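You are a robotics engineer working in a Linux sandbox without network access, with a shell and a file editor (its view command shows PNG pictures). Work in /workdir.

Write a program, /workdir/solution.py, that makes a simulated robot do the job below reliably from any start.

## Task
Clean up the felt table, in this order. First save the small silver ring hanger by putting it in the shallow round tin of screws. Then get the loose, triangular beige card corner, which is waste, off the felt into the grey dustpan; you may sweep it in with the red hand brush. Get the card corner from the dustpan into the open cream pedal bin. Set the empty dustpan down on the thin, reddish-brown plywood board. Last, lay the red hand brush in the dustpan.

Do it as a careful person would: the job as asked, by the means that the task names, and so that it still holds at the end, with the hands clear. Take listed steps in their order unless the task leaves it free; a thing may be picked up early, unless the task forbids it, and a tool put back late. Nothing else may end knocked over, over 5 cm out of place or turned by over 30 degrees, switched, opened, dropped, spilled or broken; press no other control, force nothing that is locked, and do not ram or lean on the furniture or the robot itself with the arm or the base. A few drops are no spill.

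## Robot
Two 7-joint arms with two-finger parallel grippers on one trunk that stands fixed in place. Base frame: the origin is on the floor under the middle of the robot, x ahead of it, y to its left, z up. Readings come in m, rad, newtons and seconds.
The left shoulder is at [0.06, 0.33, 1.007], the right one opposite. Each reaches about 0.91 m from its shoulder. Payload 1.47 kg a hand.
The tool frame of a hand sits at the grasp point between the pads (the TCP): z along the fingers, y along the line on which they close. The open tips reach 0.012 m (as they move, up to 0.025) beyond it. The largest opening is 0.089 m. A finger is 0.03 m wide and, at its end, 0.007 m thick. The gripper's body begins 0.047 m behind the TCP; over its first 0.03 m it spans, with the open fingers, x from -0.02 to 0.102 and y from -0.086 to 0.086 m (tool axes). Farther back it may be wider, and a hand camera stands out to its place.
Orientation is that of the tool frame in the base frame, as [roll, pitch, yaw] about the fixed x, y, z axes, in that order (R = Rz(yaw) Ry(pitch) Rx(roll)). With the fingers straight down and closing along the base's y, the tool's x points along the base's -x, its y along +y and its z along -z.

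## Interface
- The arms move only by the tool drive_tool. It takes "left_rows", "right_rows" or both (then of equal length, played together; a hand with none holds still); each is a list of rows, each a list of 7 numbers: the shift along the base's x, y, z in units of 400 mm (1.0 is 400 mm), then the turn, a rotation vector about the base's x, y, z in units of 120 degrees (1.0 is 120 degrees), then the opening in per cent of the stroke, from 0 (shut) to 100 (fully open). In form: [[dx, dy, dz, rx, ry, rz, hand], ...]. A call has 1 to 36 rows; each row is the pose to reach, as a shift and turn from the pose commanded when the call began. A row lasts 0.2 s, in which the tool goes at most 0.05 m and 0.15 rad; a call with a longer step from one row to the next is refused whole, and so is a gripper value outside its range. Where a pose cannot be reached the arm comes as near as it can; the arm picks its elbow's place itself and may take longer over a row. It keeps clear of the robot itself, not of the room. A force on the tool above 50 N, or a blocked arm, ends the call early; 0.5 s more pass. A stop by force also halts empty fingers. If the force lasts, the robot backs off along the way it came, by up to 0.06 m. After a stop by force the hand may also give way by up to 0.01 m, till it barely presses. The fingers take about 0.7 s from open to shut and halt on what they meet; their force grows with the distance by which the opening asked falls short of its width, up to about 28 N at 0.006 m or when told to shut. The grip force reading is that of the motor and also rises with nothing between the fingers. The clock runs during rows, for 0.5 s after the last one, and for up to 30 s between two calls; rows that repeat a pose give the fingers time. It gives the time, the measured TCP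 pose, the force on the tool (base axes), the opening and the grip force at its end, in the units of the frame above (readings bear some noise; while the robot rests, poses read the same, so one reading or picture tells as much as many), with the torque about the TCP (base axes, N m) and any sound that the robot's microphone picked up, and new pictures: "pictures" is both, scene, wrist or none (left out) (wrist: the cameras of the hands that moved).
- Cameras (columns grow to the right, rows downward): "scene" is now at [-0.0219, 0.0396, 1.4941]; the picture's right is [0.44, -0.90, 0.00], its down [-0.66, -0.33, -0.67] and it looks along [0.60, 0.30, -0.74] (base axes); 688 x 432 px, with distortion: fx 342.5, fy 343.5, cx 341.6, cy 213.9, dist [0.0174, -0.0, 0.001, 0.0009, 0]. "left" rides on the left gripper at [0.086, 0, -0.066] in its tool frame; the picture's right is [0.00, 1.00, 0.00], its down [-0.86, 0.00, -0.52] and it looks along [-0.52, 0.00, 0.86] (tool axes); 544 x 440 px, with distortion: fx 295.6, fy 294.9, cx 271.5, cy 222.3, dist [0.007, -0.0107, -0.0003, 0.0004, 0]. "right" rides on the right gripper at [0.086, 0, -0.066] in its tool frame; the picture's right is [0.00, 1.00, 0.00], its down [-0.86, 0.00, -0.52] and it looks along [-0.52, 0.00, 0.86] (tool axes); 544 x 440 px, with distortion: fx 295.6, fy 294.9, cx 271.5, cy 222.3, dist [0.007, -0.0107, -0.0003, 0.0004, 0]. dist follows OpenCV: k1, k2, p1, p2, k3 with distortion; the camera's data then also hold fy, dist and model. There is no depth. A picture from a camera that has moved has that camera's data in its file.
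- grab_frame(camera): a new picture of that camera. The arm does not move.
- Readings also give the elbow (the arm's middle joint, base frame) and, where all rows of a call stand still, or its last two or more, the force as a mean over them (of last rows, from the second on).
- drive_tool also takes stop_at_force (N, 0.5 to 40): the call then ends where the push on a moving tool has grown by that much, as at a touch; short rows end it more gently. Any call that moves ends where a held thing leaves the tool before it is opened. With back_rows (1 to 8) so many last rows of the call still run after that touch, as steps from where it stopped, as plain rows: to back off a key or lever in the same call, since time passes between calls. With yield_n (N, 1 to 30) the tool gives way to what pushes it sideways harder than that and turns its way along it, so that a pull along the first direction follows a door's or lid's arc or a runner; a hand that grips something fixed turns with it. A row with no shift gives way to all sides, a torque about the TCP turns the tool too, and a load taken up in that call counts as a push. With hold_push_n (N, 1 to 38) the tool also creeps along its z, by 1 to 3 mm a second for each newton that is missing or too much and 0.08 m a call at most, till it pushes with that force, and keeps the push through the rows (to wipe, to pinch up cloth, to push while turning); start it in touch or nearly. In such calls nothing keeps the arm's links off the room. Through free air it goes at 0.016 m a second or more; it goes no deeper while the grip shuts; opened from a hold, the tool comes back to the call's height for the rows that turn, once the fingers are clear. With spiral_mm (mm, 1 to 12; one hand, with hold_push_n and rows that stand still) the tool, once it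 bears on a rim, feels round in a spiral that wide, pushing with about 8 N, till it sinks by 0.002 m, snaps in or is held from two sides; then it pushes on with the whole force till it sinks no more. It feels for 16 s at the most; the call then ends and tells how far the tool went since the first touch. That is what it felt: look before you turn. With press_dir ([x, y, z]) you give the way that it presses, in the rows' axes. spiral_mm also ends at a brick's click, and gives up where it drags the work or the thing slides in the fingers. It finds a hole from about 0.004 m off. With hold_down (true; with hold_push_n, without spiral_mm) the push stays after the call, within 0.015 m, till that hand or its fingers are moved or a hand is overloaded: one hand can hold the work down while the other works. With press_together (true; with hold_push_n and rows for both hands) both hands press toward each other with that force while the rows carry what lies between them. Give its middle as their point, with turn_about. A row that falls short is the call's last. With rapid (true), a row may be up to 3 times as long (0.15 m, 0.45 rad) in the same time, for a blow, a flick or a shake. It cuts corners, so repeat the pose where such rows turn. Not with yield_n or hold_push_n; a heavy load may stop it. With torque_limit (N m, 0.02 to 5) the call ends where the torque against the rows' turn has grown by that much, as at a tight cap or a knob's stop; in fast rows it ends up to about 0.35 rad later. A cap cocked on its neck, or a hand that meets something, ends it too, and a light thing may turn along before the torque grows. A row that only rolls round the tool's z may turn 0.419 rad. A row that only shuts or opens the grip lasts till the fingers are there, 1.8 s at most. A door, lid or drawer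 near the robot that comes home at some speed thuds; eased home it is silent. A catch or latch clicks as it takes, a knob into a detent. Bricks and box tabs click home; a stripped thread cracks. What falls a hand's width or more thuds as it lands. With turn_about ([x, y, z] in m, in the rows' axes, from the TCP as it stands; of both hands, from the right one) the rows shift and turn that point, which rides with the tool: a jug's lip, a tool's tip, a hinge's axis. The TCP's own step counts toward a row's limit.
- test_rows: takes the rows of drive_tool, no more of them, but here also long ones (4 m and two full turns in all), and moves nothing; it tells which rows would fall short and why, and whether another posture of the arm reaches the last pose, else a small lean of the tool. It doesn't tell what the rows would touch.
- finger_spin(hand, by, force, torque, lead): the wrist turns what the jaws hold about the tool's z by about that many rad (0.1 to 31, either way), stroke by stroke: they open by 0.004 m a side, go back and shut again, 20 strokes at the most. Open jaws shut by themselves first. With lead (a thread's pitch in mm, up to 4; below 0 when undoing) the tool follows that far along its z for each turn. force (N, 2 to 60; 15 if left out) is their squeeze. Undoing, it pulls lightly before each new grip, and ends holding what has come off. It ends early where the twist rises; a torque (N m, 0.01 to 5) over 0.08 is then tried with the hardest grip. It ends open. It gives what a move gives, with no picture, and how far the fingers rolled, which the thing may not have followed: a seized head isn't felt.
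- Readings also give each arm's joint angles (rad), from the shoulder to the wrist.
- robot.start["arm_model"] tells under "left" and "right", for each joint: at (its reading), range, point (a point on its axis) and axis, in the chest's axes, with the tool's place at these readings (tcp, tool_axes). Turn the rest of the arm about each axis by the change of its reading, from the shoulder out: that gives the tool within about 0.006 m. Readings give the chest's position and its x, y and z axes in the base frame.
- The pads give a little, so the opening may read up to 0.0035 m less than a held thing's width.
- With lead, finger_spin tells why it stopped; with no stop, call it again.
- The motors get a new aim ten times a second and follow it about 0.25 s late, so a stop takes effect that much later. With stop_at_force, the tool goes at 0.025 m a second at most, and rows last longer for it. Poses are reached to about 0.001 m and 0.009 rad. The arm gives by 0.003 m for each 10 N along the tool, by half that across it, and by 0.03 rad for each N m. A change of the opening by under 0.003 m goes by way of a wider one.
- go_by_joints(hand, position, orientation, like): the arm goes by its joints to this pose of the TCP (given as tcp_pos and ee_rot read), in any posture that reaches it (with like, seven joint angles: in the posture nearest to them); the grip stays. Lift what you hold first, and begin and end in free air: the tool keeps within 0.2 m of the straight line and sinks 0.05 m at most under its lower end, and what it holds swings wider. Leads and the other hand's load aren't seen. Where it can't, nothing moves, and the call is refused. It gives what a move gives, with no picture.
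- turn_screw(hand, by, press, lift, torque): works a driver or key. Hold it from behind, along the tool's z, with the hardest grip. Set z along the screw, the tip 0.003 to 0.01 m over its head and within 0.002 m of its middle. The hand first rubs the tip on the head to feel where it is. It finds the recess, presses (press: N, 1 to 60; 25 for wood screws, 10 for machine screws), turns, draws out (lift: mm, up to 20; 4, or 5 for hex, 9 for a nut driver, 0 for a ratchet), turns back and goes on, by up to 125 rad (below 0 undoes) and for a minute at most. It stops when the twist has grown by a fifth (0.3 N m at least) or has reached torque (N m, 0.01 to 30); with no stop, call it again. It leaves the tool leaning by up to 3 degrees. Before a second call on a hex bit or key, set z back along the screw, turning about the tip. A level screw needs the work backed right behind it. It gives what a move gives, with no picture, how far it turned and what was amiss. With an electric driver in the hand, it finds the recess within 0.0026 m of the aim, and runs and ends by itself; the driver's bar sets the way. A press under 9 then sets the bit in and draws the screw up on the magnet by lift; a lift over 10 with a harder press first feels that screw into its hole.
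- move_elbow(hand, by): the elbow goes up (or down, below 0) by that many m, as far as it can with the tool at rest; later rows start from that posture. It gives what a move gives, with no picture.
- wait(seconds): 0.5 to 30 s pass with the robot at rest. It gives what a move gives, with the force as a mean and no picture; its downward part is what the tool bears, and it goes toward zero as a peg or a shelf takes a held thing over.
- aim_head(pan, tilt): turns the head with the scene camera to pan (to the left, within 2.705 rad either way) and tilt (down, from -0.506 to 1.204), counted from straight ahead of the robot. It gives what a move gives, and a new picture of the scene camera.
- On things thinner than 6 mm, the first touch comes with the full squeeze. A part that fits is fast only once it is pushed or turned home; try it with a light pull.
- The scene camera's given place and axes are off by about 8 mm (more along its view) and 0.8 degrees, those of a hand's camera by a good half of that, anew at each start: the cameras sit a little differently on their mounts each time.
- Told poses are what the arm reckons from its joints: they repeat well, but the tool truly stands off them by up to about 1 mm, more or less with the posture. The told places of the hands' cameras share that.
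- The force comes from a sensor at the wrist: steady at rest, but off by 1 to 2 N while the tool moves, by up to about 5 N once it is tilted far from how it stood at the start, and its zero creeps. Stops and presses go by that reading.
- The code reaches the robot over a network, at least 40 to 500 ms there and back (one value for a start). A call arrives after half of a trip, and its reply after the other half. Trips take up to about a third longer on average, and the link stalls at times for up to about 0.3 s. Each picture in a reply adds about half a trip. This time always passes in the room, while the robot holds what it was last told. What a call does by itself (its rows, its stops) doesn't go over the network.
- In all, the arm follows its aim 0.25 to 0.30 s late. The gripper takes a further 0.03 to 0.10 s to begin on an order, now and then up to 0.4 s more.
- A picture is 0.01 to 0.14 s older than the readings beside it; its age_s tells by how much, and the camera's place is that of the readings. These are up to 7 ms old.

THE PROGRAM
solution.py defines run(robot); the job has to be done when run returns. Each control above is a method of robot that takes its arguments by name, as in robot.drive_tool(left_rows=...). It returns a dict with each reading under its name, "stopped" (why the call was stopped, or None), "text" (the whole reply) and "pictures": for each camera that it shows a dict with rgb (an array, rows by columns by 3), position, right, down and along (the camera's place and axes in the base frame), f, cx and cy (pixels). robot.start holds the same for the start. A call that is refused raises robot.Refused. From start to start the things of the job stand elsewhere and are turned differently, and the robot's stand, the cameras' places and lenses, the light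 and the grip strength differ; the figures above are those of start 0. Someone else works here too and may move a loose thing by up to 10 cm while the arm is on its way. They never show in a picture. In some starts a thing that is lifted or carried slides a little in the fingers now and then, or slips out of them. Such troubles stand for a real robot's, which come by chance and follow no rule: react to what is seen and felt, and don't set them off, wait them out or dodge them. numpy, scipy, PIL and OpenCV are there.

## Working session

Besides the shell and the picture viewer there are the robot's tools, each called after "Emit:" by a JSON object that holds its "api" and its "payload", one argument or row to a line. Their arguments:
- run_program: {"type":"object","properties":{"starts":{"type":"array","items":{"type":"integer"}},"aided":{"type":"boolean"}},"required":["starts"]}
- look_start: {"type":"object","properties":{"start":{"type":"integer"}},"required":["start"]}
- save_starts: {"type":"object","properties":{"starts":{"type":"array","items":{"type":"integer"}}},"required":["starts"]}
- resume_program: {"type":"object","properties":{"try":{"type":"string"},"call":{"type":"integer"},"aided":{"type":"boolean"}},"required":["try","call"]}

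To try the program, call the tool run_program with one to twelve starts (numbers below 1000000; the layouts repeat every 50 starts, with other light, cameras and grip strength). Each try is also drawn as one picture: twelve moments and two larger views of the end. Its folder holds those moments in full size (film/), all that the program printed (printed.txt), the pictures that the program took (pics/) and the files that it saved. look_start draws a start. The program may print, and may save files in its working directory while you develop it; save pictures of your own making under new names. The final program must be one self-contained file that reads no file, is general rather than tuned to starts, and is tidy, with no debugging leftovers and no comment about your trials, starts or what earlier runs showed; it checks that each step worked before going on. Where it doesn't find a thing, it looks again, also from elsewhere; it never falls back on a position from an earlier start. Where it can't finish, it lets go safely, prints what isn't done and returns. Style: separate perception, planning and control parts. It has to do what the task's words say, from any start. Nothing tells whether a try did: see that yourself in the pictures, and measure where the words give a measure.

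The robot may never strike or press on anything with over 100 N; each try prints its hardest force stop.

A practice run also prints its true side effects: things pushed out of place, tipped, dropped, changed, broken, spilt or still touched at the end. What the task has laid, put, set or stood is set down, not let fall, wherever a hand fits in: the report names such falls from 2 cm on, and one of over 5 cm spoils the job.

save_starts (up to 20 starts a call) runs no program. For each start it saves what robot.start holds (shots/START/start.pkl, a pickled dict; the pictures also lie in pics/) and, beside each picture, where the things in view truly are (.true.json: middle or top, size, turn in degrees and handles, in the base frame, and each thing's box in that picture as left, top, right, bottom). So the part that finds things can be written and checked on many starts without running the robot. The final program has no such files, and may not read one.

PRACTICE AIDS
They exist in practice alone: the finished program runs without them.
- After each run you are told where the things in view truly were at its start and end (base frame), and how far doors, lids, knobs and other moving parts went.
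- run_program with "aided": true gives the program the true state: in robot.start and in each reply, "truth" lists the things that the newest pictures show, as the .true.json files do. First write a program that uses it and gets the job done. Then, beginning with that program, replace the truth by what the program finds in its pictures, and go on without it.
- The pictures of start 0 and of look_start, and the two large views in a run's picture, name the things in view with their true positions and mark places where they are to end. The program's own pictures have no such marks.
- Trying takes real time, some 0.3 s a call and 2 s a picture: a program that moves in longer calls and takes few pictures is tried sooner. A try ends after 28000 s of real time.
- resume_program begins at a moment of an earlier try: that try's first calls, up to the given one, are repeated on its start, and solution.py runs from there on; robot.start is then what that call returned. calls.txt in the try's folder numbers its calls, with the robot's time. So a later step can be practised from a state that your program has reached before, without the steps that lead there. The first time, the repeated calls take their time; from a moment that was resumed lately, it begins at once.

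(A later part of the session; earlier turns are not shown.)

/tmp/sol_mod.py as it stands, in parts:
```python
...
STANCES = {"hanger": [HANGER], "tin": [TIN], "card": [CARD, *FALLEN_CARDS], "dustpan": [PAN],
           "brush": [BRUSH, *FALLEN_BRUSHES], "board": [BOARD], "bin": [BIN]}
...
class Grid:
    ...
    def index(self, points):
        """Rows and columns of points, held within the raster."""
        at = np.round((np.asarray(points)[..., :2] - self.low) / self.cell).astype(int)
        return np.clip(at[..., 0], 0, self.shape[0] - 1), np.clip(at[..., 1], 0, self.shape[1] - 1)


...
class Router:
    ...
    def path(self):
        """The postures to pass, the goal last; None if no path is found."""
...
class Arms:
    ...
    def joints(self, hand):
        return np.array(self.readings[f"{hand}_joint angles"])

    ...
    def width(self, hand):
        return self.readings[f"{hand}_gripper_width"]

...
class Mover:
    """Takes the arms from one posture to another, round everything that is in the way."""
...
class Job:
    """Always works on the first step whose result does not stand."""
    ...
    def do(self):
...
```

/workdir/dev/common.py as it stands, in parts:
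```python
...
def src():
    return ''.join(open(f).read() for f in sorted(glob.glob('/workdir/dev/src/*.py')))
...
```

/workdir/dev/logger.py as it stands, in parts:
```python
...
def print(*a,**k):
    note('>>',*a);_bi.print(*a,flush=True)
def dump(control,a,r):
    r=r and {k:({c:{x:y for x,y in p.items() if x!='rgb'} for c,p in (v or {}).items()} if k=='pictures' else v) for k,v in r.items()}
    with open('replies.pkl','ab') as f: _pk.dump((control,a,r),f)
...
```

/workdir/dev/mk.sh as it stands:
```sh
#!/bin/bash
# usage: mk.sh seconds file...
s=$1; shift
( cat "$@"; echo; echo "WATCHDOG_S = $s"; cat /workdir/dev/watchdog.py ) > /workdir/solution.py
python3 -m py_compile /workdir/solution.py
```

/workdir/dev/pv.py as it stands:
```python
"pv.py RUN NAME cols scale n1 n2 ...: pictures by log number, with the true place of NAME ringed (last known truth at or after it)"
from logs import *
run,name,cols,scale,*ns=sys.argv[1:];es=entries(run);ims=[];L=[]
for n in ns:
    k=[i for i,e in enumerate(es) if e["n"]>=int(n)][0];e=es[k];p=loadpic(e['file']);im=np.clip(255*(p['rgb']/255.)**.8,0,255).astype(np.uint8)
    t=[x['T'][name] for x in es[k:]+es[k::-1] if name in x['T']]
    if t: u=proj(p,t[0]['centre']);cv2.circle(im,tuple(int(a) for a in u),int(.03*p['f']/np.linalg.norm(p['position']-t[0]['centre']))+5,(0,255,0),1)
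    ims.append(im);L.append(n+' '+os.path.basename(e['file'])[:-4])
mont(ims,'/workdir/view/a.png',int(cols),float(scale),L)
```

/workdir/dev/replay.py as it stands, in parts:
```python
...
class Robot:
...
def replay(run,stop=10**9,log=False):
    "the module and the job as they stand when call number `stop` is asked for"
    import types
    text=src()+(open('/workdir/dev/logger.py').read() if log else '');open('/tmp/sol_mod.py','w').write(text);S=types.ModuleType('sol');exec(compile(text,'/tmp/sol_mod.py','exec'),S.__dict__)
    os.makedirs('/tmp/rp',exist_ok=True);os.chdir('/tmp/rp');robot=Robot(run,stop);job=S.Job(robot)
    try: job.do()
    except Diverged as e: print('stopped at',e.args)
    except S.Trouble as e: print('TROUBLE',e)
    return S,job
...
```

Emit:
{"api": "run_program", "payload": {
  "starts": [21,22,23,25,26,27,28,29,30,31],
  "aided": true
}}

```text
start 21: the program ran to its end; ended at 211 s after 129 calls; force stops 0; side effects: none; picture: runs/023_start21/film.png
truly, at the start (base frame, m): picture hanger middle [0.489, 0.23, 0.807], turned 0.0 degrees; screw tin middle [0.479, -0.107, 0.807], turned -10.0 degrees; card corner middle [0.24, -0.15, 0.813], turned -143.0 degrees; dustpan middle [0.37, 0.138, 0.832], turned -90.0 degrees; pedal bin middle [0.383, 0.499, 0.972], turned -5.0 degrees; plywood backing board middle [0.7, 0.2, 0.802], turned -90.0 degrees; hand brush middle [0.752, 0.488, 0.839], turned 25.0 degrees
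truly, at the end (base frame, m): picture hanger middle [0.485, -0.105, 0.813], turned -22.0 degrees; screw tin middle [0.479, -0.107, 0.807], turned -10.0 degrees; dustpan middle [0.699, 0.202, 0.836], turned 91.0 degrees; pedal bin middle [0.383, 0.499, 0.972], turned -5.0 degrees; plywood backing board middle [0.7, 0.2, 0.802], turned -90.0 degrees; hand brush middle [0.681, 0.217, 0.846], turned 47.0 degrees; pedal bin lid middle [0.395, 0.646, 1.274], turned to 94.0 degrees (shut 0.0, open 94.0)
truly, parts that move: pedal turns from 0 (shut) to 6 (open) degrees: -0 at the start, -0 to -0 on the way, -0 at the end; stapler base turns from 170 (shut) to 0 (open) degrees: 0.2 at the start, 0.2 to 0.2 on the way, 0.2 at the end; stapler handle turns from 0 (shut) to 8 (open) degrees: -0 at the start, -0 to -0 on the way, -0 at the end; pedal bin lid turns from 0 (shut) to 94 (open) degrees: 94 at the start, 94 to 94 on the way, 94 at the end
The table is cleaned up.

start 22: the program ran to its end; ended at 245 s after 162 calls; force stops 0; side effects: none; picture: runs/023_start22/film.png
truly, at the start (base frame, m): picture hanger middle [0.489, 0.28, 0.807], turned 0.0 degrees; screw tin middle [0.502, -0.105, 0.807], turned 14.0 degrees; card corner middle [0.42, -0.3, 0.813], turned -59.0 degrees; dustpan middle [0.37, 0.188, 0.832], turned -90.0 degrees; pedal bin middle [0.357, 0.573, 0.972], turned 89.0 degrees; plywood backing board middle [0.76, 0.237, 0.802], turned -173.0 degrees; hand brush middle [0.787, 0.556, 0.839], turned 43.0 degrees; pedal bin lid middle [0.209, 0.577, 1.274], turned to 94.0 degrees (shut 0.0, open 94.0)
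truly, at the end (base frame, m): picture hanger middle [0.504, -0.102, 0.811], turned -51.0 degrees; screw tin middle [0.502, -0.105, 0.807], turned 14.0 degrees; dustpan middle [0.752, 0.238, 0.836], turned -171.0 degrees; pedal bin middle [0.357, 0.573, 0.972], turned 89.0 degrees; plywood backing board middle [0.76, 0.237, 0.802], turned -173.0 degrees; hand brush middle [0.696, 0.272, 0.847], turned -81.0 degrees; pedal bin lid middle [0.209, 0.577, 1.274], turned to 94.0 degrees (shut 0.0, open 94.0)
truly, parts that move: pedal bin lid turns from 0 (shut) to 94 (open) degrees: 94 at the start, 94 to 94 on the way, 94 at the end; pedal turns from 0 (shut) to 6 (open) degrees: -0 at the start, -0 to -0 on the way, -0 at the end; stapler base turns from 170 (shut) to 0 (open) degrees: 0.2 at the start, 0.2 to 0.2 on the way, 0.2 at the end; stapler handle turns from 0 (shut) to 8 (open) degrees: -0 at the start, -0 to -0 on the way, -0 at the end
Trying again: the brush slipped out of the fingers.
Trying again: the fingers did not get hold of the brush.
Trying again: the fingers did not get hold of the brush.
The table is cleaned up.

start 23: the program ran to its end; ended at 241 s after 142 calls; force stops 0; side effects: none; picture: runs/023_start23/film.png
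truly, at the start (base frame, m): picture hanger middle [0.489, 0.38, 0.807], turned 0.0 degrees; screw tin middle [0.467, 0.044, 0.807], turned -111.0 degrees; card corner middle [0.337, -0.116, 0.813], turned -98.0 degrees; dustpan middle [0.37, 0.288, 0.832], turned -90.0 degrees; pedal bin middle [0.283, 0.662, 0.972], turned -168.0 degrees; plywood backing board middle [0.7, 0.35, 0.802], turned -90.0 degrees; hand brush middle [0.801, 0.689, 0.839], turned -69.0 degrees; pedal bin lid middle [0.313, 0.517, 1.274], turned to 94.0 degrees (shut 0.0, open 94.0)
truly, at the end (base frame, m): picture hanger middle [0.475, 0.042, 0.813], turned -55.0 degrees; screw tin middle [0.467, 0.044, 0.807], turned -111.0 degrees; dustpan middle [0.699, 0.351, 0.836], turned 90.0 degrees; pedal bin middle [0.283, 0.662, 0.972], turned -168.0 degrees; plywood backing board middle [0.7, 0.35, 0.802], turned -90.0 degrees; hand brush middle [0.733, 0.391, 0.847], turned 150.0 degrees; pedal bin lid middle [0.313, 0.517, 1.274], turned to 94.0 degrees (shut 0.0, open 94.0)
truly, parts that move: pedal bin lid turns from 0 (shut) to 94 (open) degrees: 94 at the start, 94 to 94 on the way, 94 at the end; stapler base turns from 170 (shut) to 0 (open) degrees: 0.2 at the start, 0.2 to 0.2 on the way, 0.2 at the end; pedal turns from 0 (shut) to 6 (open) degrees: -0 at the start, -0 to -0 on the way, -0 at the end; stapler handle turns from 0 (shut) to 8 (open) degrees: -0 at the start, -0 to -0 on the way, -0 at the end
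The table is cleaned up.

start 25: the program ran to its end; ended at 305 s after 156 calls; force stops 0; side effects: none; picture: runs/023_start25/film.png
truly, at the start (base frame, m): picture hanger middle [0.489, 0.28, 0.807], turned 0.0 degrees; screw tin middle [0.546, -0.163, 0.807], turned 5.0 degrees; card corner middle [0.278, -0.228, 0.813], turned 7.0 degrees; dustpan middle [0.37, 0.188, 0.832], turned -90.0 degrees; pedal bin middle [0.283, 0.531, 0.972], turned 91.0 degrees; plywood backing board middle [0.7, 0.25, 0.802], turned -90.0 degrees; hand brush middle [0.682, 0.583, 0.839], turned 137.0 degrees; pedal bin lid middle [0.135, 0.529, 1.274], turned to 94.0 degrees (shut 0.0, open 94.0)
truly, at the end (base frame, m): picture hanger middle [0.549, -0.164, 0.811], turned -46.0 degrees; screw tin middle [0.546, -0.163, 0.807], turned 5.0 degrees; dustpan middle [0.695, 0.252, 0.836], turned 91.0 degrees; pedal bin middle [0.283, 0.531, 0.972], turned 91.0 degrees; plywood backing board middle [0.7, 0.25, 0.802], turned -90.0 degrees; hand brush middle [0.712, 0.268, 0.846], turned 136.0 degrees; pedal bin lid middle [0.135, 0.529, 1.274], turned to 94.0 degrees (shut 0.0, open 94.0); pedal middle [0.433, 0.533, 0.839], turned to -0.0 degrees (shut 0.0, open 6.0)
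truly, parts that move: pedal bin lid turns from 0 (shut) to 94 (open) degrees: 94 at the start, 94 to 94 on the way, 94 at the end; pedal turns from 0 (shut) to 6 (open) degrees: -0 at the start, -0 to -0 on the way, -0 at the end; stapler base turns from 170 (shut) to 0 (open) degrees: 0.2 at the start, 0.2 to 0.2 on the way, 0.2 at the end; stapler handle turns from 0 (shut) to 8 (open) degrees: -0 at the start, -0 to -0 on the way, -0 at the end
Trying again: no free way for the arm.
Trying again: no free way for the arm.
Trying again: no free way for the arm.
The table is cleaned up.

start 26: the program ran to its end; ended at 490 s after 323 calls; force stops 0; side effects: none; picture: runs/023_start26/film.png
truly, at the start (base frame, m): picture hanger middle [0.489, 0.38, 0.807], turned 0.0 degrees; screw tin middle [0.482, -0.033, 0.807], turned -19.0 degrees; card corner middle [0.382, -0.156, 0.813], turned -48.0 degrees; dustpan middle [0.37, 0.288, 0.832], turned -90.0 degrees; pedal bin middle [0.387, 0.668, 0.972], turned -102.0 degrees; plywood backing board middle [0.788, 0.427, 0.802], turned -12.0 degrees; hand brush middle [0.766, 0.733, 0.839], turned -23.0 degrees
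truly, at the end (base frame, m): picture hanger middle [0.489, -0.033, 0.813], turned -27.0 degrees; screw tin middle [0.482, -0.033, 0.807], turned -19.0 degrees; dustpan middle [0.783, 0.424, 0.836], turned 168.0 degrees; pedal bin middle [0.387, 0.669, 0.972], turned -102.0 degrees; plywood backing board middle [0.788, 0.427, 0.802], turned -12.0 degrees; hand brush middle [0.817, 0.817, 0.818], turned 3.0 degrees; garden painting middle [0.744, 0.908, 1.222], turned 0.0 degrees; pedal bin lid middle [0.532, 0.638, 1.274], turned to 94.0 degrees (shut 0.0, open 94.0)
truly, parts that move: pedal bin lid turns from 0 (shut) to 94 (open) degrees: 94 at the start, 94 to 94 on the way, 94 at the end; pedal turns from 0 (shut) to 6 (open) degrees: -0 at the start, -0 to -0 on the way, -0 at the end; stapler base turns from 170 (shut) to 0 (open) degrees: 0.2 at the start, 0.2 to 0.2 on the way, 0.2 at the end; stapler handle turns from 0 (shut) to 8 (open) degrees: -0 at the start, -0 to -0 on the way, -0 at the end
Trying again: something has moved.
Trying again: the dustpan is not where it was.
Trying again: the brush lies on another side.
Trying again: the fingers did not get hold of the brush.
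relay brush direct 4.2 None 0s
Trying again: the fingers did not get hold of the brush.
relay brush direct 4.3 None 0s
Trying again: the way down is not free.
relay brush direct 4.4 None 0s
Trying again: the fingers did not get hold of the brush.
relay brush direct 4.7 None 0s
Trying again: the way down is not free.
relay brush direct 5.0 None 0s
Trying again: the fingers did not get hold of the brush.
relay brush direct 4.6 None 0s
Trying again: the way down is not free.
relay brush direct 5.3 None 0s
Trying again: the fingers did not get hold of the brush.
relay brush direct 6.0 None 0s
Trying again: the fingers did not get hold of the brush.
relay brush direct 5.5 None 0s
Trying again: the fingers did not get hold of the brush.
relay brush direct 5.7 None 0s
Trying again: the fingers did not get hold of the brush.
relay brush direct 5.6 None 0s
Trying again: the fingers did not get hold of the brush.
relay brush direct 6.0 None 0s
Trying again: the fingers did not get hold of the brush.
relay brush direct 6.4 None 0s
Trying again: the way down is not free.
Stopping: too much has gone wrong.
Not done: lay the brush in the dustpan.

start 27: the program ran to its end; ended at 221 s after 150 calls; force stops 0; side effects: none; picture: runs/023_start27/film.png
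truly, at the start (base frame, m): picture hanger middle [0.489, 0.48, 0.807], turned 0.0 degrees; screw tin middle [0.479, 0.075, 0.807], turned -117.0 degrees; card corner middle [0.214, -0.147, 0.813], turned -161.0 degrees; dustpan middle [0.37, 0.388, 0.832], turned -90.0 degrees; pedal bin middle [0.371, 0.769, 0.972], turned 106.0 degrees; plywood backing board middle [0.7, 0.45, 0.802], turned -90.0 degrees; hand brush middle [0.692, 0.837, 0.839], turned -24.0 degrees
truly, at the end (base frame, m): picture hanger middle [0.486, 0.074, 0.813], turned -55.0 degrees; screw tin middle [0.479, 0.075, 0.807], turned -117.0 degrees; dustpan middle [0.699, 0.452, 0.836], turned 91.0 degrees; pedal bin middle [0.371, 0.769, 0.972], turned 106.0 degrees; plywood backing board middle [0.7, 0.45, 0.802], turned -90.0 degrees; hand brush middle [0.668, 0.491, 0.847], turned 31.0 degrees; pedal bin lid middle [0.229, 0.727, 1.274], turned to 94.0 degrees (shut 0.0, open 94.0)
truly, parts that move: pedal turns from 0 (shut) to 6 (open) degrees: -0 at the start, -0 to -0 on the way, -0 at the end; stapler base turns from 170 (shut) to 0 (open) degrees: 0.2 at the start, 0.2 to 0.2 on the way, 0.2 at the end; stapler handle turns from 0 (shut) to 8 (open) degrees: -0 at the start, -0 to -0 on the way, -0 at the end; pedal bin lid turns from 0 (shut) to 94 (open) degrees: 94 at the start, 94 to 94 on the way, 94 at the end
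Trying again: the way down is not free.
The table is cleaned up.

start 28: the program ran to its end; ended at 182 s after 128 calls; force stops 0; side effects: none; picture: runs/023_start28/film.png
truly, at the start (base frame, m): picture hanger middle [0.489, 0.33, 0.807], turned 0.0 degrees; screw tin middle [0.501, -0.107, 0.807], turned -8.0 degrees; card corner middle [0.233, 0.012, 0.813], turned -104.0 degrees; dustpan middle [0.37, 0.238, 0.832], turned -90.0 degrees; pedal bin middle [0.333, 0.618, 0.972], turned 83.0 degrees; plywood backing board middle [0.719, 0.311, 0.802], turned -79.0 degrees; hand brush middle [0.674, 0.587, 0.839], turned 172.0 degrees; pedal bin lid middle [0.186, 0.637, 1.274], turned to 94.0 degrees (shut 0.0, open 94.0)
truly, at the end (base frame, m): screw tin middle [0.501, -0.107, 0.807], turned -8.0 degrees; dustpan middle [0.717, 0.318, 0.836], turned 103.0 degrees; pedal bin middle [0.333, 0.618, 0.972], turned 83.0 degrees; plywood backing board middle [0.719, 0.311, 0.802], turned -79.0 degrees; hand brush middle [0.698, 0.332, 0.846], turned 58.0 degrees; pedal bin lid middle [0.186, 0.637, 1.274], turned to 94.0 degrees (shut 0.0, open 94.0)
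truly, parts that move: pedal bin lid turns from 0 (shut) to 94 (open) degrees: 94 at the start, 94 to 94 on the way, 94 at the end; pedal turns from 0 (shut) to 6 (open) degrees: -0 at the start, -0 to -0 on the way, -0 at the end; stapler base turns from 170 (shut) to 0 (open) degrees: 0.2 at the start, 0.2 to 0.2 on the way, 0.2 at the end; stapler handle turns from 0 (shut) to 8 (open) degrees: -0 at the start, -0 to -0 on the way, -0 at the end
The table is cleaned up.

start 29: the program ran to its end; ended at 209 s after 140 calls; force stops 0; side effects: none; picture: runs/023_start29/film.png
truly, at the start (base frame, m): picture hanger middle [0.489, 0.28, 0.807], turned 0.0 degrees; screw tin middle [0.465, -0.076, 0.807], turned 53.0 degrees; card corner middle [0.336, -0.224, 0.813], turned -113.0 degrees; dustpan middle [0.37, 0.188, 0.832], turned -90.0 degrees; pedal bin middle [0.364, 0.584, 0.972], turned -86.0 degrees; plywood backing board middle [0.7, 0.25, 0.802], turned -90.0 degrees; hand brush middle [0.662, 0.588, 0.839], turned -45.0 degrees
truly, at the end (base frame, m): screw tin middle [0.465, -0.076, 0.807], turned 53.0 degrees; dustpan middle [0.696, 0.249, 0.836], turned 91.0 degrees; pedal bin middle [0.364, 0.584, 0.972], turned -86.0 degrees; plywood backing board middle [0.7, 0.25, 0.802], turned -90.0 degrees; hand brush middle [0.713, 0.269, 0.846], turned 136.0 degrees; pedal bin lid middle [0.512, 0.595, 1.274], turned to 94.0 degrees (shut 0.0, open 94.0); pedal middle [0.214, 0.573, 0.839], turned to -0.0 degrees (shut 0.0, open 6.0)
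truly, parts that move: pedal bin lid turns from 0 (shut) to 94 (open) degrees: 94 at the start, 94 to 94 on the way, 94 at the end; pedal turns from 0 (shut) to 6 (open) degrees: -0 at the start, -0 to -0 on the way, -0 at the end; stapler base turns from 170 (shut) to 0 (open) degrees: 0.2 at the start, 0.2 to 0.2 on the way, 0.2 at the end; stapler handle turns from 0 (shut) to 8 (open) degrees: -0 at the start, -0 to -0 on the way, -0 at the end
The table is cleaned up.

start 30: the program ran to its end; ended at 224 s after 140 calls; force stops 0; side effects: none; picture: runs/023_start30/film.png
truly, at the start (base frame, m): picture hanger middle [0.489, 0.33, 0.807], turned 0.0 degrees; screw tin middle [0.562, -0.019, 0.807], turned -79.0 degrees; card corner middle [0.229, -0.015, 0.813], turned -177.0 degrees; dustpan middle [0.37, 0.238, 0.832], turned -90.0 degrees; pedal bin middle [0.283, 0.604, 0.972], turned -100.0 degrees; plywood backing board middle [0.774, 0.342, 0.802], turned -180.0 degrees; hand brush middle [0.628, 0.549, 0.839], turned 3.0 degrees; pedal bin lid middle [0.429, 0.579, 1.274], turned to 94.0 degrees (shut 0.0, open 94.0)
truly, at the end (base frame, m): picture hanger middle [0.566, -0.017, 0.812], turned -57.0 degrees; screw tin middle [0.562, -0.019, 0.807], turned -79.0 degrees; dustpan middle [0.77, 0.341, 0.836], turned -180.0 degrees; pedal bin middle [0.283, 0.604, 0.972], turned -100.0 degrees; plywood backing board middle [0.774, 0.342, 0.802], turned -180.0 degrees; hand brush middle [0.754, 0.325, 0.846], turned 136.0 degrees; pedal bin lid middle [0.429, 0.579, 1.274], turned to 94.0 degrees (shut 0.0, open 94.0); pedal middle [0.135, 0.629, 0.839], turned to -0.0 degrees (shut 0.0, open 6.0)
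truly, parts that move: pedal bin lid turns from 0 (shut) to 94 (open) degrees: 94 at the start, 94 to 94 on the way, 94 at the end; stapler base turns from 170 (shut) to 0 (open) degrees: 0.2 at the start, 0.2 to 0.2 on the way, 0.2 at the end; stapler handle turns from 0 (shut) to 8 (open) degrees: -0 at the start, -0 to -0 on the way, -0 at the end; pedal turns from 0 (shut) to 6 (open) degrees: -0 at the start, -0 to -0 on the way, -0 at the end
The table is cleaned up.

start 31: the program ran to its end; ended at 320 s after 192 calls; force stops 0; side effects: none; picture: runs/023_start31/film.png
truly, at the start (base frame, m): picture hanger middle [0.489, 0.38, 0.807], turned 0.0 degrees; screw tin middle [0.562, -0.032, 0.807], turned -23.0 degrees; card corner middle [0.248, -0.146, 0.813], turned 100.0 degrees; dustpan middle [0.37, 0.287, 0.832], turned -90.0 degrees; pedal bin middle [0.34, 0.61, 0.972], turned 0.0 degrees; plywood backing board middle [0.875, 0.459, 0.802], turned -3.0 degrees
truly, at the end (base frame, m): picture hanger middle [0.566, -0.027, 0.811], turned -65.0 degrees; screw tin middle [0.562, -0.032, 0.807], turned -23.0 degrees; dustpan middle [0.871, 0.459, 0.836], turned 177.0 degrees; pedal bin middle [0.34, 0.61, 0.972], turned 0.0 degrees; plywood backing board middle [0.875, 0.459, 0.802], turned -3.0 degrees; hand brush middle [0.855, 0.48, 0.846], turned -137.0 degrees; pedal bin lid middle [0.34, 0.758, 1.274], turned to 94.0 degrees (shut 0.0, open 94.0)
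truly, parts that move: pedal turns from 0 (shut) to 6 (open) degrees: -0 at the start, -0 to -0 on the way, -0 at the end; stapler base turns from 170 (shut) to 0 (open) degrees: 0.1 at the start, 0.1 to 0.1 on the way, 0.1 at the end; stapler handle turns from 0 (shut) to 8 (open) degrees: -0 at the start, -0 to -0 on the way, -0 at the end; pedal bin lid turns from 0 (shut) to 94 (open) degrees: 94 at the start, 94 to 94 on the way, 94 at the end
Trying again: something has moved.
The table is cleaned up.
```

```bash
cd /workdir/dev; python verdict.py 023; python brief.py 023_start22 023_start25 023_start31| grep -v "   last" | sed 's/^.*|\([0-9]* take dustp\)/\1/'; awk '/===== take brush/{f=1} f' ../runs/023_start26/log.txt | grep -E "\[brush|=====|>>|transfer|find brush|STOP|w0.0[0-4].* g2" | cut -c1-170 | head -50
```

```text
023_start21 hang(6 3 z13 y-12 t50) card(26 -13 z37 y-22 t0) dust(-2 -1 z36 y-179 t0) brus(15 18 z46 y-44 t1)
023_start22 hang(3 2 z11 y-65 t2) card(27 -39 z37 y-122 t0) dust(8 -2 z36 y2 t0) brus(50 -42 z47 y90 t1)
023_start23 hang(-1 8 z13 y56 t50) card(1 -41 z37 y-142 t0) dust(-1 -1 z36 y-180 t0) brus(40 -34 z47 y60 t1)
023_start25 hang(3 -1 z11 y-51 t2) card(35 -33 z37 y-68 t0) dust(-2 -5 z36 y-179 t0) brus(16 -17 z46 y45 t1)
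023_start26 hang(7 2 z13 y-8 t50) card(-2 -70 z37 y-171 t0) dust(-4 -4 z36 y-180 t0) brus(48 -391 z18 y-165 t90)
023_start27 hang(-2 7 z13 y62 t50) card(73 -60 z27 y49 t90) dust(-2 -1 z36 y-179 t0) brus(40 30 z47 y-60 t1)
023_start28 hang(7 3 z13 y-21 t50) card(-4 -27 z37 y25 t0) dust(-7 -1 z36 y-178 t0) brus(18 15 z46 y-45 t0)
023_start29 hang(1 -3 z13 y-71 t50) card(1 -4 z37 y37 t0) dust(1 -4 z36 y-179 t0) brus(20 -17 z46 y45 t1)
023_start30 hang(-1 4 z12 y22 t13) card(-7 -13 z37 y60 t0) dust(4 1 z36 y0 t0) brus(16 16 z46 y-44 t1)
023_start31 hang(2 6 z11 y-42 t2) card(74 -62 z37 y-2 t180) dust(-4 -0 z36 y-180 t0) brus(17 -20 z46 y46 t1)
84 take dustp du:2/0 du:2/0 |94 put dustp bo:NO bo:8/2 bo:NO bo:NO |105 look dustp du:4/0 (l c1.0 30 0) |106 take brush br:2/0 br:2/0 #115 STOP:(left hand): the held thing left the tool; the comma #115 thud >> Trying again: the brush slipped out of the fingers. |115 look brush br:2/-1 (l c1.2 15 0) |116 take brush br:2/-0 br:2/-0 >> Trying again: the fingers did not get hold of the brush. (l c1.3 30 0) |125 take brush br:1/-0 br:1/0 >> Trying again: the fingers did not get hold of the brush. (l c1.3 45 0) |135 take brush br:1/-1 br:1/-2 |143 put brush du:NO du:0/0 du:2/0 |156 look brush br:1/1 |157 end  >> The table is cleaned up.
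105 take dustp du:4/0 du:4/0 |115 put dustp bo:NO bo:5/1 bo:NO bo:7/1 |131 look dustp du:5/0 (l c1.1 15 0) |132 take brush br:4/1 br:2/0 |142 put brush du:2/0 du:2/0 |150 look brush br:2/0 |151 end  >> The table is cleaned up.
77 take dustp du:3/0 du:6/-1 |92 put dustp bo:NO bo:5/1 bo:NO bo:5/1 |105 look dustp du:5/0 |106 look brush br:NO br:NO br:NO br:NO br:NO br:NO br:NO br:NO br:NO br:NO br:NO br:71/-179 (l c3.0 41 30) |155 take brush br:4/2 >> Trying again: something has moved. (l c3.1 33 30) |162 take brush br:5/2 br:2/-0 |170 put brush du:NO du:3/0 du:NO du:4/-1 |184 look brush br:3/-0 |185 end  >> The table is cleaned up.
===== take brush None
  find brush 5/1
  find brush 4/1
106  167.2 drive l p[0.832 0.701 0.861] w0.0389 g27 F[ 0.1 -0.5  0.5]  [brush (0.766, 0.731, 0.839, -22.0, 3) rel[-0.073  0.007 -0.019]]
107  170.0 drive l p[0.839 0.571 0.976] w0.0389 g27 F[-0.6  0.1 -2.5]  [brush (0.772, 0.602, 0.954, -22.0, 3) rel[-0.074  0.007 -0.019]]
===== put brush dustpan
108  171.5 go_by l p[0.832 0.556 0.971] w0.0389 g27 F[-0.5  0.  -1.4]  [brush (0.759, 0.572, 0.954, -11.0, 8) rel[-0.074  0.007 -0.019]]
109  172.9 go_by l p[0.812 0.513 0.956] w0.0384 g27 F[-0.5 -0.4 -2. ]  [brush (0.738, 0.506, 0.942, 6.0, 15) rel[-0.074  0.008 -0.015]]
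110  174.3 go_by l p[0.784 0.484 0.959] w0.0384 g26 F[-0.4 -0.2 -1.6]  [brush (0.717, 0.453, 0.946, 26.0, 12) rel[-0.073  0.008 -0.015]]
111  175.7 go_by l p[0.754 0.46  0.983] w0.0384 g26 F[-0.3 -0.2 -2.5]  [brush (0.703, 0.411, 0.958, 47.0, 6) rel[-0.073  0.008 -0.015]]
114  179.2 drive l p[0.754 0.461 0.908] w0.0384 g26 F[-0.9 -0.3 -1.7]  [brush (0.703, 0.412, 0.883, 47.0, 6) rel[-0.073  0.008 -0.014]]
117  182.5 drive l p[0.753 0.461 0.983] w0.0384 g26 F[-0.7 -0.4 -1.9]  [brush (0.702, 0.412, 0.958, 47.0, 6) rel[-0.073  0.008 -0.014]]
>> Trying again: something has moved.
===== put brush None
118  183.6 go_by l p[0.768 0.492 0.988] w0.0384 g26 F[-1.  -0.9 -2. ]  [brush (0.711, 0.449, 0.964, 41.0, 6) rel[-0.074  0.007 -0.014]]
119  184.9 go_by l p[0.788 0.505 0.962] w0.0384 g26 F[-0.7 -0.4 -2.2]  [brush (0.719, 0.477, 0.947, 24.0, 11) rel[-0.074  0.008 -0.014]]
120  186.2 go_by l p[0.808 0.52  0.952] w0.0384 g26 F[-0.7 -0.3 -2.3]  [brush (0.734, 0.512, 0.939, 7.0, 15) rel[-0.073  0.007 -0.015]]
121  187.5 go_by l p[0.826 0.541 0.956] w0.0380 g26 F[-0.7 -0.1 -2.4]  [brush (0.753, 0.554, 0.935, -10.0, 14) rel[-0.075  0.009 -0.013]]
122  188.8 go_by l p[0.84  0.57  0.975] w0.0380 g24 F[-0.5  0.1 -2.5]  [brush (0.775, 0.602, 0.948, -23.0, 8) rel[-0.075  0.008 -0.013]]
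123  191.2 drive l p[0.832 0.701 0.901] w0.0380 g25 F[-0.7  0.  -2.3]  [brush (0.767, 0.733, 0.874, -23.0, 8) rel[-0.075  0.009 -0.013]]
124  193.7 drive l p[0.832 0.7   0.866] w0.0380 g25 F[-0.8  0.  -2. ] STOP stopped in row 3 (left hand): the force on the tool changed by as much as was asked; the comman
125  195.6 drive l p[0.832 0.7   0.867] w0.0575 g0 F[-0.8  0.  -0.1]  [brush (0.779, 0.755, 0.818, -24.0, 90) rel[-0.089 -0.003  0.016]]
  transfer left c0.6 g0.0 x0.03 lean 0 roll 0 0.2s
===== take dustpan None
  find brush 35/9
>> Trying again: the dustpan is not where it was.
===== look dustpan None
  transfer left c0.1 g0.0 x0.03 lean 0 roll 0 0.0s
===== take dustpan None
151  231.4 drive l p[0.738 0.31  0.836] w0.0028 g26 F[ 0.   0.3 -0.2] 
152  233.3 drive l p[0.737 0.311 0.951] w0.0028 g25 F[-0.2 -0.2 -2.7]  [dustpan (0.787, 0.425, 0.95, 168.0, 1) rel[ 0.025 -0.122  0.001]]
===== put dustpan board
153  234.5 go_by l p[0.734 0.312 0.951] w0.0028 g25 F[ 0.1  0.1 -2.4]  [dustpan (0.784, 0.426, 0.95, 168.0, 1) rel[ 0.025 -0.121  0.001]]
156  237.7 drive l p[0.734 0.311 0.876] w0.0032 g26 F[-0.1 -0.3 -2.4]  [dustpan (0.783, 0.425, 0.869, 168.0, 2) rel[ 0.024 -0.122  0.007]]
159  242.0 drive l p[0.733 0.311 0.843] w0.0028 g25 F[-0.5  0.  -1.9] STOP stopped in row 3 (left hand): the force on the tool changed by as much as was asked; the comman
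===== look dustpan None
  transfer left c3.7 g0.8 x-0.04 lean 61 roll -60 0.7s
===== take brush None
  find brush** 46/-4
>> Trying again: the brush lies on another side.
  transfer left c3.6 g0.8 x-0.03 lean 61 roll -60 0.4s
===== take brush None
  find brush** 45/-2
  find brush** 31/0
176  267.4 drive l p[0.75  0.768 0.85 ] w0.0665 g0 F[-1.   0.   0.6] STOP stopped in row 4 (left hand): the force on the tool changed by as much as was asked; the command
>> Trying again: the fingers did not get hold of the brush.
  transfer left c4.2 g0.8 x-0.03 lean 61 roll 60 0.2s
  transfer None 0.0s
>> relay brush direct 4.2 None 0s
===== take brush None
```

```bash
cd /workdir/dev; sed -n '/^ *8[0-9] /,/^117 /p' ../runs/023_start26/log.txt | grep -E "dustpan|find|>>" | cut -c1-150 | tail -22; python pv.py 023_start26 dustpan 3 .8 112 115 116 173 175 189
```

```text
 81  127.4 drive l p[0.496 0.258 0.832] w0.0028 g25 F[-0.8  0.2  0.3]  [dustpan (0.374, 0.288, 0.832, -90.0, 0) rel[ 0.029 -0.122 -0.   ]]
 82  129.5 drive l p[0.496 0.258 0.947] w0.0032 g25 F[-0.8 -0.3 -2.3]  [dustpan (0.375, 0.288, 0.943, -90.0, 1) rel[ 0.029 -0.122  0.003]]
===== put dustpan board
 83  130.9 go_by l p[0.572 0.267 0.968] w0.0032 g25 F[-0.1  0.  -2.5]  [dustpan (0.474, 0.344, 0.965, -115.0, 2) rel[ 0.029 -0.122  0.004]]
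 84  132.4 go_by l p[0.638 0.276 0.974] w0.0028 g25 F[ 0.  -0.2 -2.6]  [dustpan (0.583, 0.389, 0.974, -141.0, 1) rel[ 0.028 -0.122  0.004]]
 85  133.8 go_by l p[0.694 0.291 0.969] w0.0032 g25 F[-0.1 -0.1 -2.8]  [dustpan (0.694, 0.416, 0.962, -167.0, 1) rel[ 0.029 -0.122  0.009]]
 86  135.2 go_by l p[0.735 0.314 0.951] w0.0032 g25 F[-0.5  0.2 -2.4]  [dustpan (0.788, 0.427, 0.94, 168.0, 1) rel[ 0.028 -0.121  0.01 ]]
  find board NO
  find board 2/0
 89  138.9 drive l p[0.735 0.313 0.876] w0.0032 g25 F[ 0.   0.1 -2.7]  [dustpan (0.788, 0.426, 0.866, 168.0, 2) rel[ 0.028 -0.122  0.01 ]]
  find board NO
  find board 3/-0
 92  143.1 drive l p[0.734 0.312 0.844] w0.0028 g25 F[-0.3 -0.4 -0.8] STOP stopped in row 3 (left hand): the force on the tool changed by as much as w
===== look dustpan None
  find dustpan 3/0
  find brush 5/1
  find brush 4/1
===== put brush dustpan
  find dustpan NO
  find dustpan NO
  find dustpan NO
  find dustpan 31/-79
```

View /workdir/view/a.png

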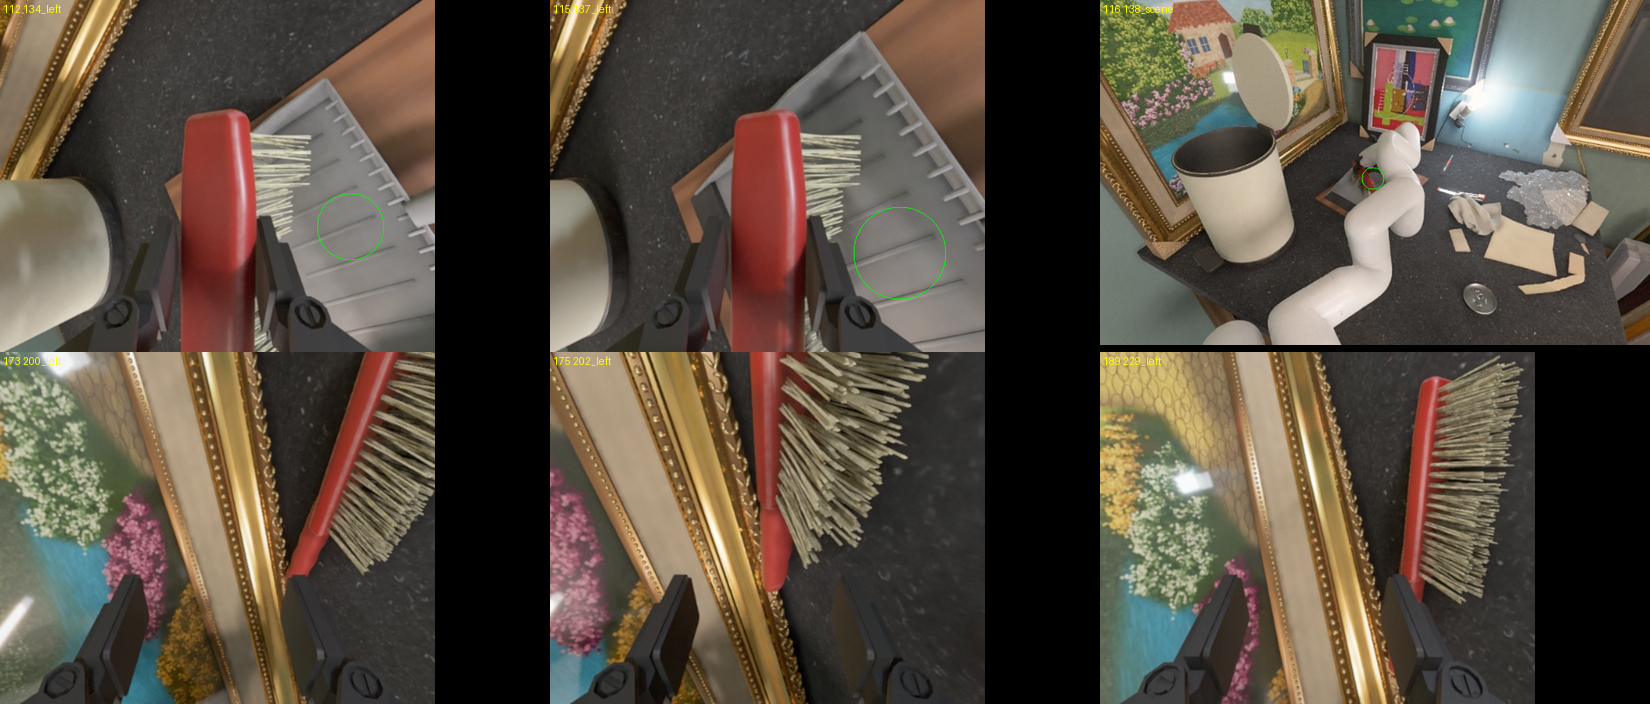

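```bash
cd /workdir/dev; sed -n '/^11[3-9] /,/^143 /p' ../runs/023_start22/log.txt | grep -E "drive|>>" | cut -c1-175 | head -20; echo; grep -B6 -A1 "no free way" ../runs/023_start25/log.txt | cut -c1-120 | head -30; grep -E "vantage|find brush" ../runs/023_start31/log.txt | head -24 | cut -c1-60 | tr '\n' ' '; grep -o "\[brush ([^)]*)" ../runs/023_start31/log.txt | head -2
```

```text
113  178.9 drive l p[0.809 0.577 0.86 ] w0.0609 g0 F[-0.3  0.2  0.3] 
114  181.1 drive l p[0.809 0.577 0.861] w0.0360 g28 F[-0.2 -0.3  0.5] 
115  183.9 drive l p[0.809 0.576 0.976] w0.0000 g23 F[-0.5  0.   0.5] STOP stopped in row 6 (left hand): the held thing left the tool; the commanded pose is now the measured o
>> Trying again: the brush slipped out of the fingers.
117  185.8 drive l p[0.809 0.576 0.976] w0.0459 g0 F[-0.2  0.1  0.4] 
120  189.1 drive l p[0.767 0.537 0.907] w0.0459 g0 F[-0.2 -0.1  0.7] 
122  192.0 drive l p[0.767 0.537 0.866] w0.0459 g0 F[-0.2 -0.2  0.4] 
123  193.6 drive l p[0.767 0.537 0.866] w0.0360 g28 F[-0.1  0.2  0.6] 
124  194.7 drive l p[0.767 0.537 0.866] w0.0456 g0 F[-0.1  0.   0.6] 
125  196.5 drive l p[0.767 0.538 0.982] w0.0456 g0 F[-0.2  0.3  0.5] 
>> Trying again: the fingers did not get hold of the brush.
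126  197.6 drive l p[0.767 0.538 0.982] w0.0456 g0 F[-0.4  0.2  0.5] 
130  201.9 drive l p[0.764 0.534 0.906] w0.0456 g0 F[-0.4  0.1  0.3] 
132  204.7 drive l p[0.764 0.535 0.867] w0.0456 g0 F[-0.2 -0.4  0.3] 
133  206.5 drive l p[0.764 0.535 0.867] w0.0360 g27 F[-0.2 -0.2  0.1] 
134  207.5 drive l p[0.764 0.535 0.867] w0.0456 g0 F[-0.1  0.   0.3] 
135  209.4 drive l p[0.765 0.534 0.981] w0.0456 g0 F[ 0.  -0.2  0. ] 
>> Trying again: the fingers did not get hold of the brush.
136  210.7 drive l p[0.765 0.534 0.981] w0.0605 g0 F[-0.1  0.2  0.2] 
139  214.0 drive l p[0.817 0.585 0.901] w0.0605 g0 F[ 0.  -0.3  0.8] 

  8   25.1 go_by r p[ 0.245 -0.512  1.259] w0.0887 g0 F[-0.2  0.1 -0.3] 
  9   26.6 go_by r p[ 0.211 -0.566  1.25 ] w0.0887 g0 F[-0.1  0.2 -0.2] 
 10   28.4 drive l p[0.215 0.238 1.336] w0.0295 g0 F[0.2 0.1 0.1] 
  route None 0.03 [0.005 0.071] 1.1s
  route None 0.015 [0.005 0.071] 1.7s
  route None 0.0075 [0.005 0.071] 2.0s
>> Trying again: no free way for the arm.
  transfer left c1.7 g0.0 x0.01 lean 0 roll 0 0.4s
===== take hanger None
 11   34.6 drive l p[0.215 0.238 1.336] w0.0295 g0 F[0.1 0.  0.3] 
  route None 0.03 [0.005 0.071] 2.1s
  route None 0.015 [0.005 0.071] 3.4s
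  route None 0.0075 [0.005 0.071] 3.1s
>> Trying again: no free way for the arm.
  transfer left c2.2 g0.0 x0.01 lean 0 roll 0 0.6s
===== take hanger None
 12   42.9 drive l p[0.215 0.238 1.336] w0.0295 g0 F[0.2 0.1 0.1] 
  route None 0.03 [0.005 0.071] 1.4s
  route None 0.015 [0.005 0.071] 2.1s
  route None 0.0075 [0.005 0.071] 2.7s
>> Trying again: no free way for the arm.
  transfer left c2.4 g0.0 x0.01 lean 0 roll 0 0.8s
  find brush NO   find brush NO   find brush NO   vantage [0.6   0.299 0.8  ] 0.48 left 0.1s   find brush NO   vantage [0.76 0.35 0.8 ] 0.48 left 0.1s   find brush NO   vantage [0.827 0.338 0.8  ] 0.48 left 0.1s   find brush NO   vantage [0.908 0.38  0.8  ] 0.48 left 0.1s   find brush NO   vantage [0.318 0.454 0.8  ] 0.48 left 0.1s   find brush NO   vantage [0.314 0.464 0.8  ] 0.48 left 0.1s   find brush NO   vantage [ 0.555 -0.049  0.8  ] 0.48 left 0.1s   find brush NO   vantage [0.918 0.389 0.8  ] 0.48 left 0.1s   find brush NO   vantage [0.785 0.589 0.8  ] 0.48 left 0.1s   find brush NO   vantage [0.926 0.446 0.8  ] 0.48 left 0.1s   find brush 71/-179   find brush 4/2 [brush (0.563, 0.746, 0.954, -8.0, 1)
[brush (0.622, 0.709, 0.962, -28.0, 5)
```

```bash
cd /workdir/dev; export OMP_NUM_THREADS=1; grep -c "route None" ../runs/02[1-3]*/log.txt | grep -v ":0"; cat > grab_routes.py <<'EOF'
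"replays runs and stores every routing problem in /workdir/dev/routes/"
import sys;sys.path.insert(0,'/workdir/dev')
from replay import *
import types
os.makedirs('/workdir/dev/routes',exist_ok=True)
for run in sys.argv[1:]:
    S=types.ModuleType('sol');exec(compile(src(),'/tmp/sol_mod.py','exec'),S.__dict__);job=S.Job(Robot(run));out=[];tr=S.Mover.travel
    def travel(s,hand,goal):
        l=s.arms.load if hand==s.arms.hand else None
        out.append(dict(hand=hand,goal=goal,joints={h:s.arms.joints(h) for h in S.HANDS},things={n:(S.STANCES[n].index(t.shape),*t.pose) for n,t in s.eyes.things.items()},walls=[tuple(w) for w in s.eyes.walls],front=s.eyes.front,width=s.arms.width(hand),load=l and (l.shape.name,S.STANCES[l.shape.name].index(l.shape),*l.pose)))
        return tr(s,hand,goal)
    S.Mover.travel=travel
    try: job.do()
    except (Diverged,S.Trouble) as e: print(run,'stopped',e.args)
    pickle.dump(out,open('/workdir/dev/routes/%s.pkl'%run,'wb'));print(run,len(out))
EOF
(timeout 560 python grab_routes.py 023_start25 022_start20 021_start10 023_start31 > /tmp/o1 2>&1 & timeout 560 python grab_routes.py 022_start15 022_start14 023_start27 023_start23 > /tmp/o2 2>&1; wait); cat /tmp/o1 /tmp/o2 | grep -v Trying
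```

```text
../runs/021_start10/log.txt:1
../runs/021_start24/log.txt:2
../runs/022_start15/log.txt:1
../runs/022_start20/log.txt:1
../runs/023_start25/log.txt:11
023_start25 17
022_start20 13
021_start10 13
023_start31 23
022_start15 15
022_start14 14
023_start27 16
023_start23 12
```

```bash
cd /workdir/dev; wc -l src/*; cat build.sh; cat ed.py
```

```text
   136 src/00_head.py
   150 src/10_arm.py
   158 src/20_things.py
   273 src/30_view.py
   355 src/35_fit.py
   181 src/40_eyes.py
   413 src/50_plan.py
    98 src/55_goals.py
   288 src/60_control.py
   235 src/70_job.py
  2287 total
#!/bin/bash
cd /workdir/dev; ./mk.sh ${1:-900} src/*.py logger.py
def sub(f,a,b):
    f=f if '/' in f else '/workdir/dev/src/'+[x for x in sorted(__import__('os').listdir('/workdir/dev/src')) if x.startswith(f)][0]
    s=open(f).read();assert s.count(a)==1,(f,s.count(a),a);open(f,'w').write(s.replace(a,b))
def between(f,a,b,new):
    "replace from the start of a up to (not including) b; b None: to the end"
    f=f if '/' in f else '/workdir/dev/src/'+[x for x in sorted(__import__('os').listdir('/workdir/dev/src')) if x.startswith(f)][0]
    s=open(f).read();assert s.count(a)==1,(f,s.count(a),a);i=s.index(a);j=len(s) if b is None else s.index(b,i+1);open(f,'w').write(s[:i]+new+s[j:])
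```

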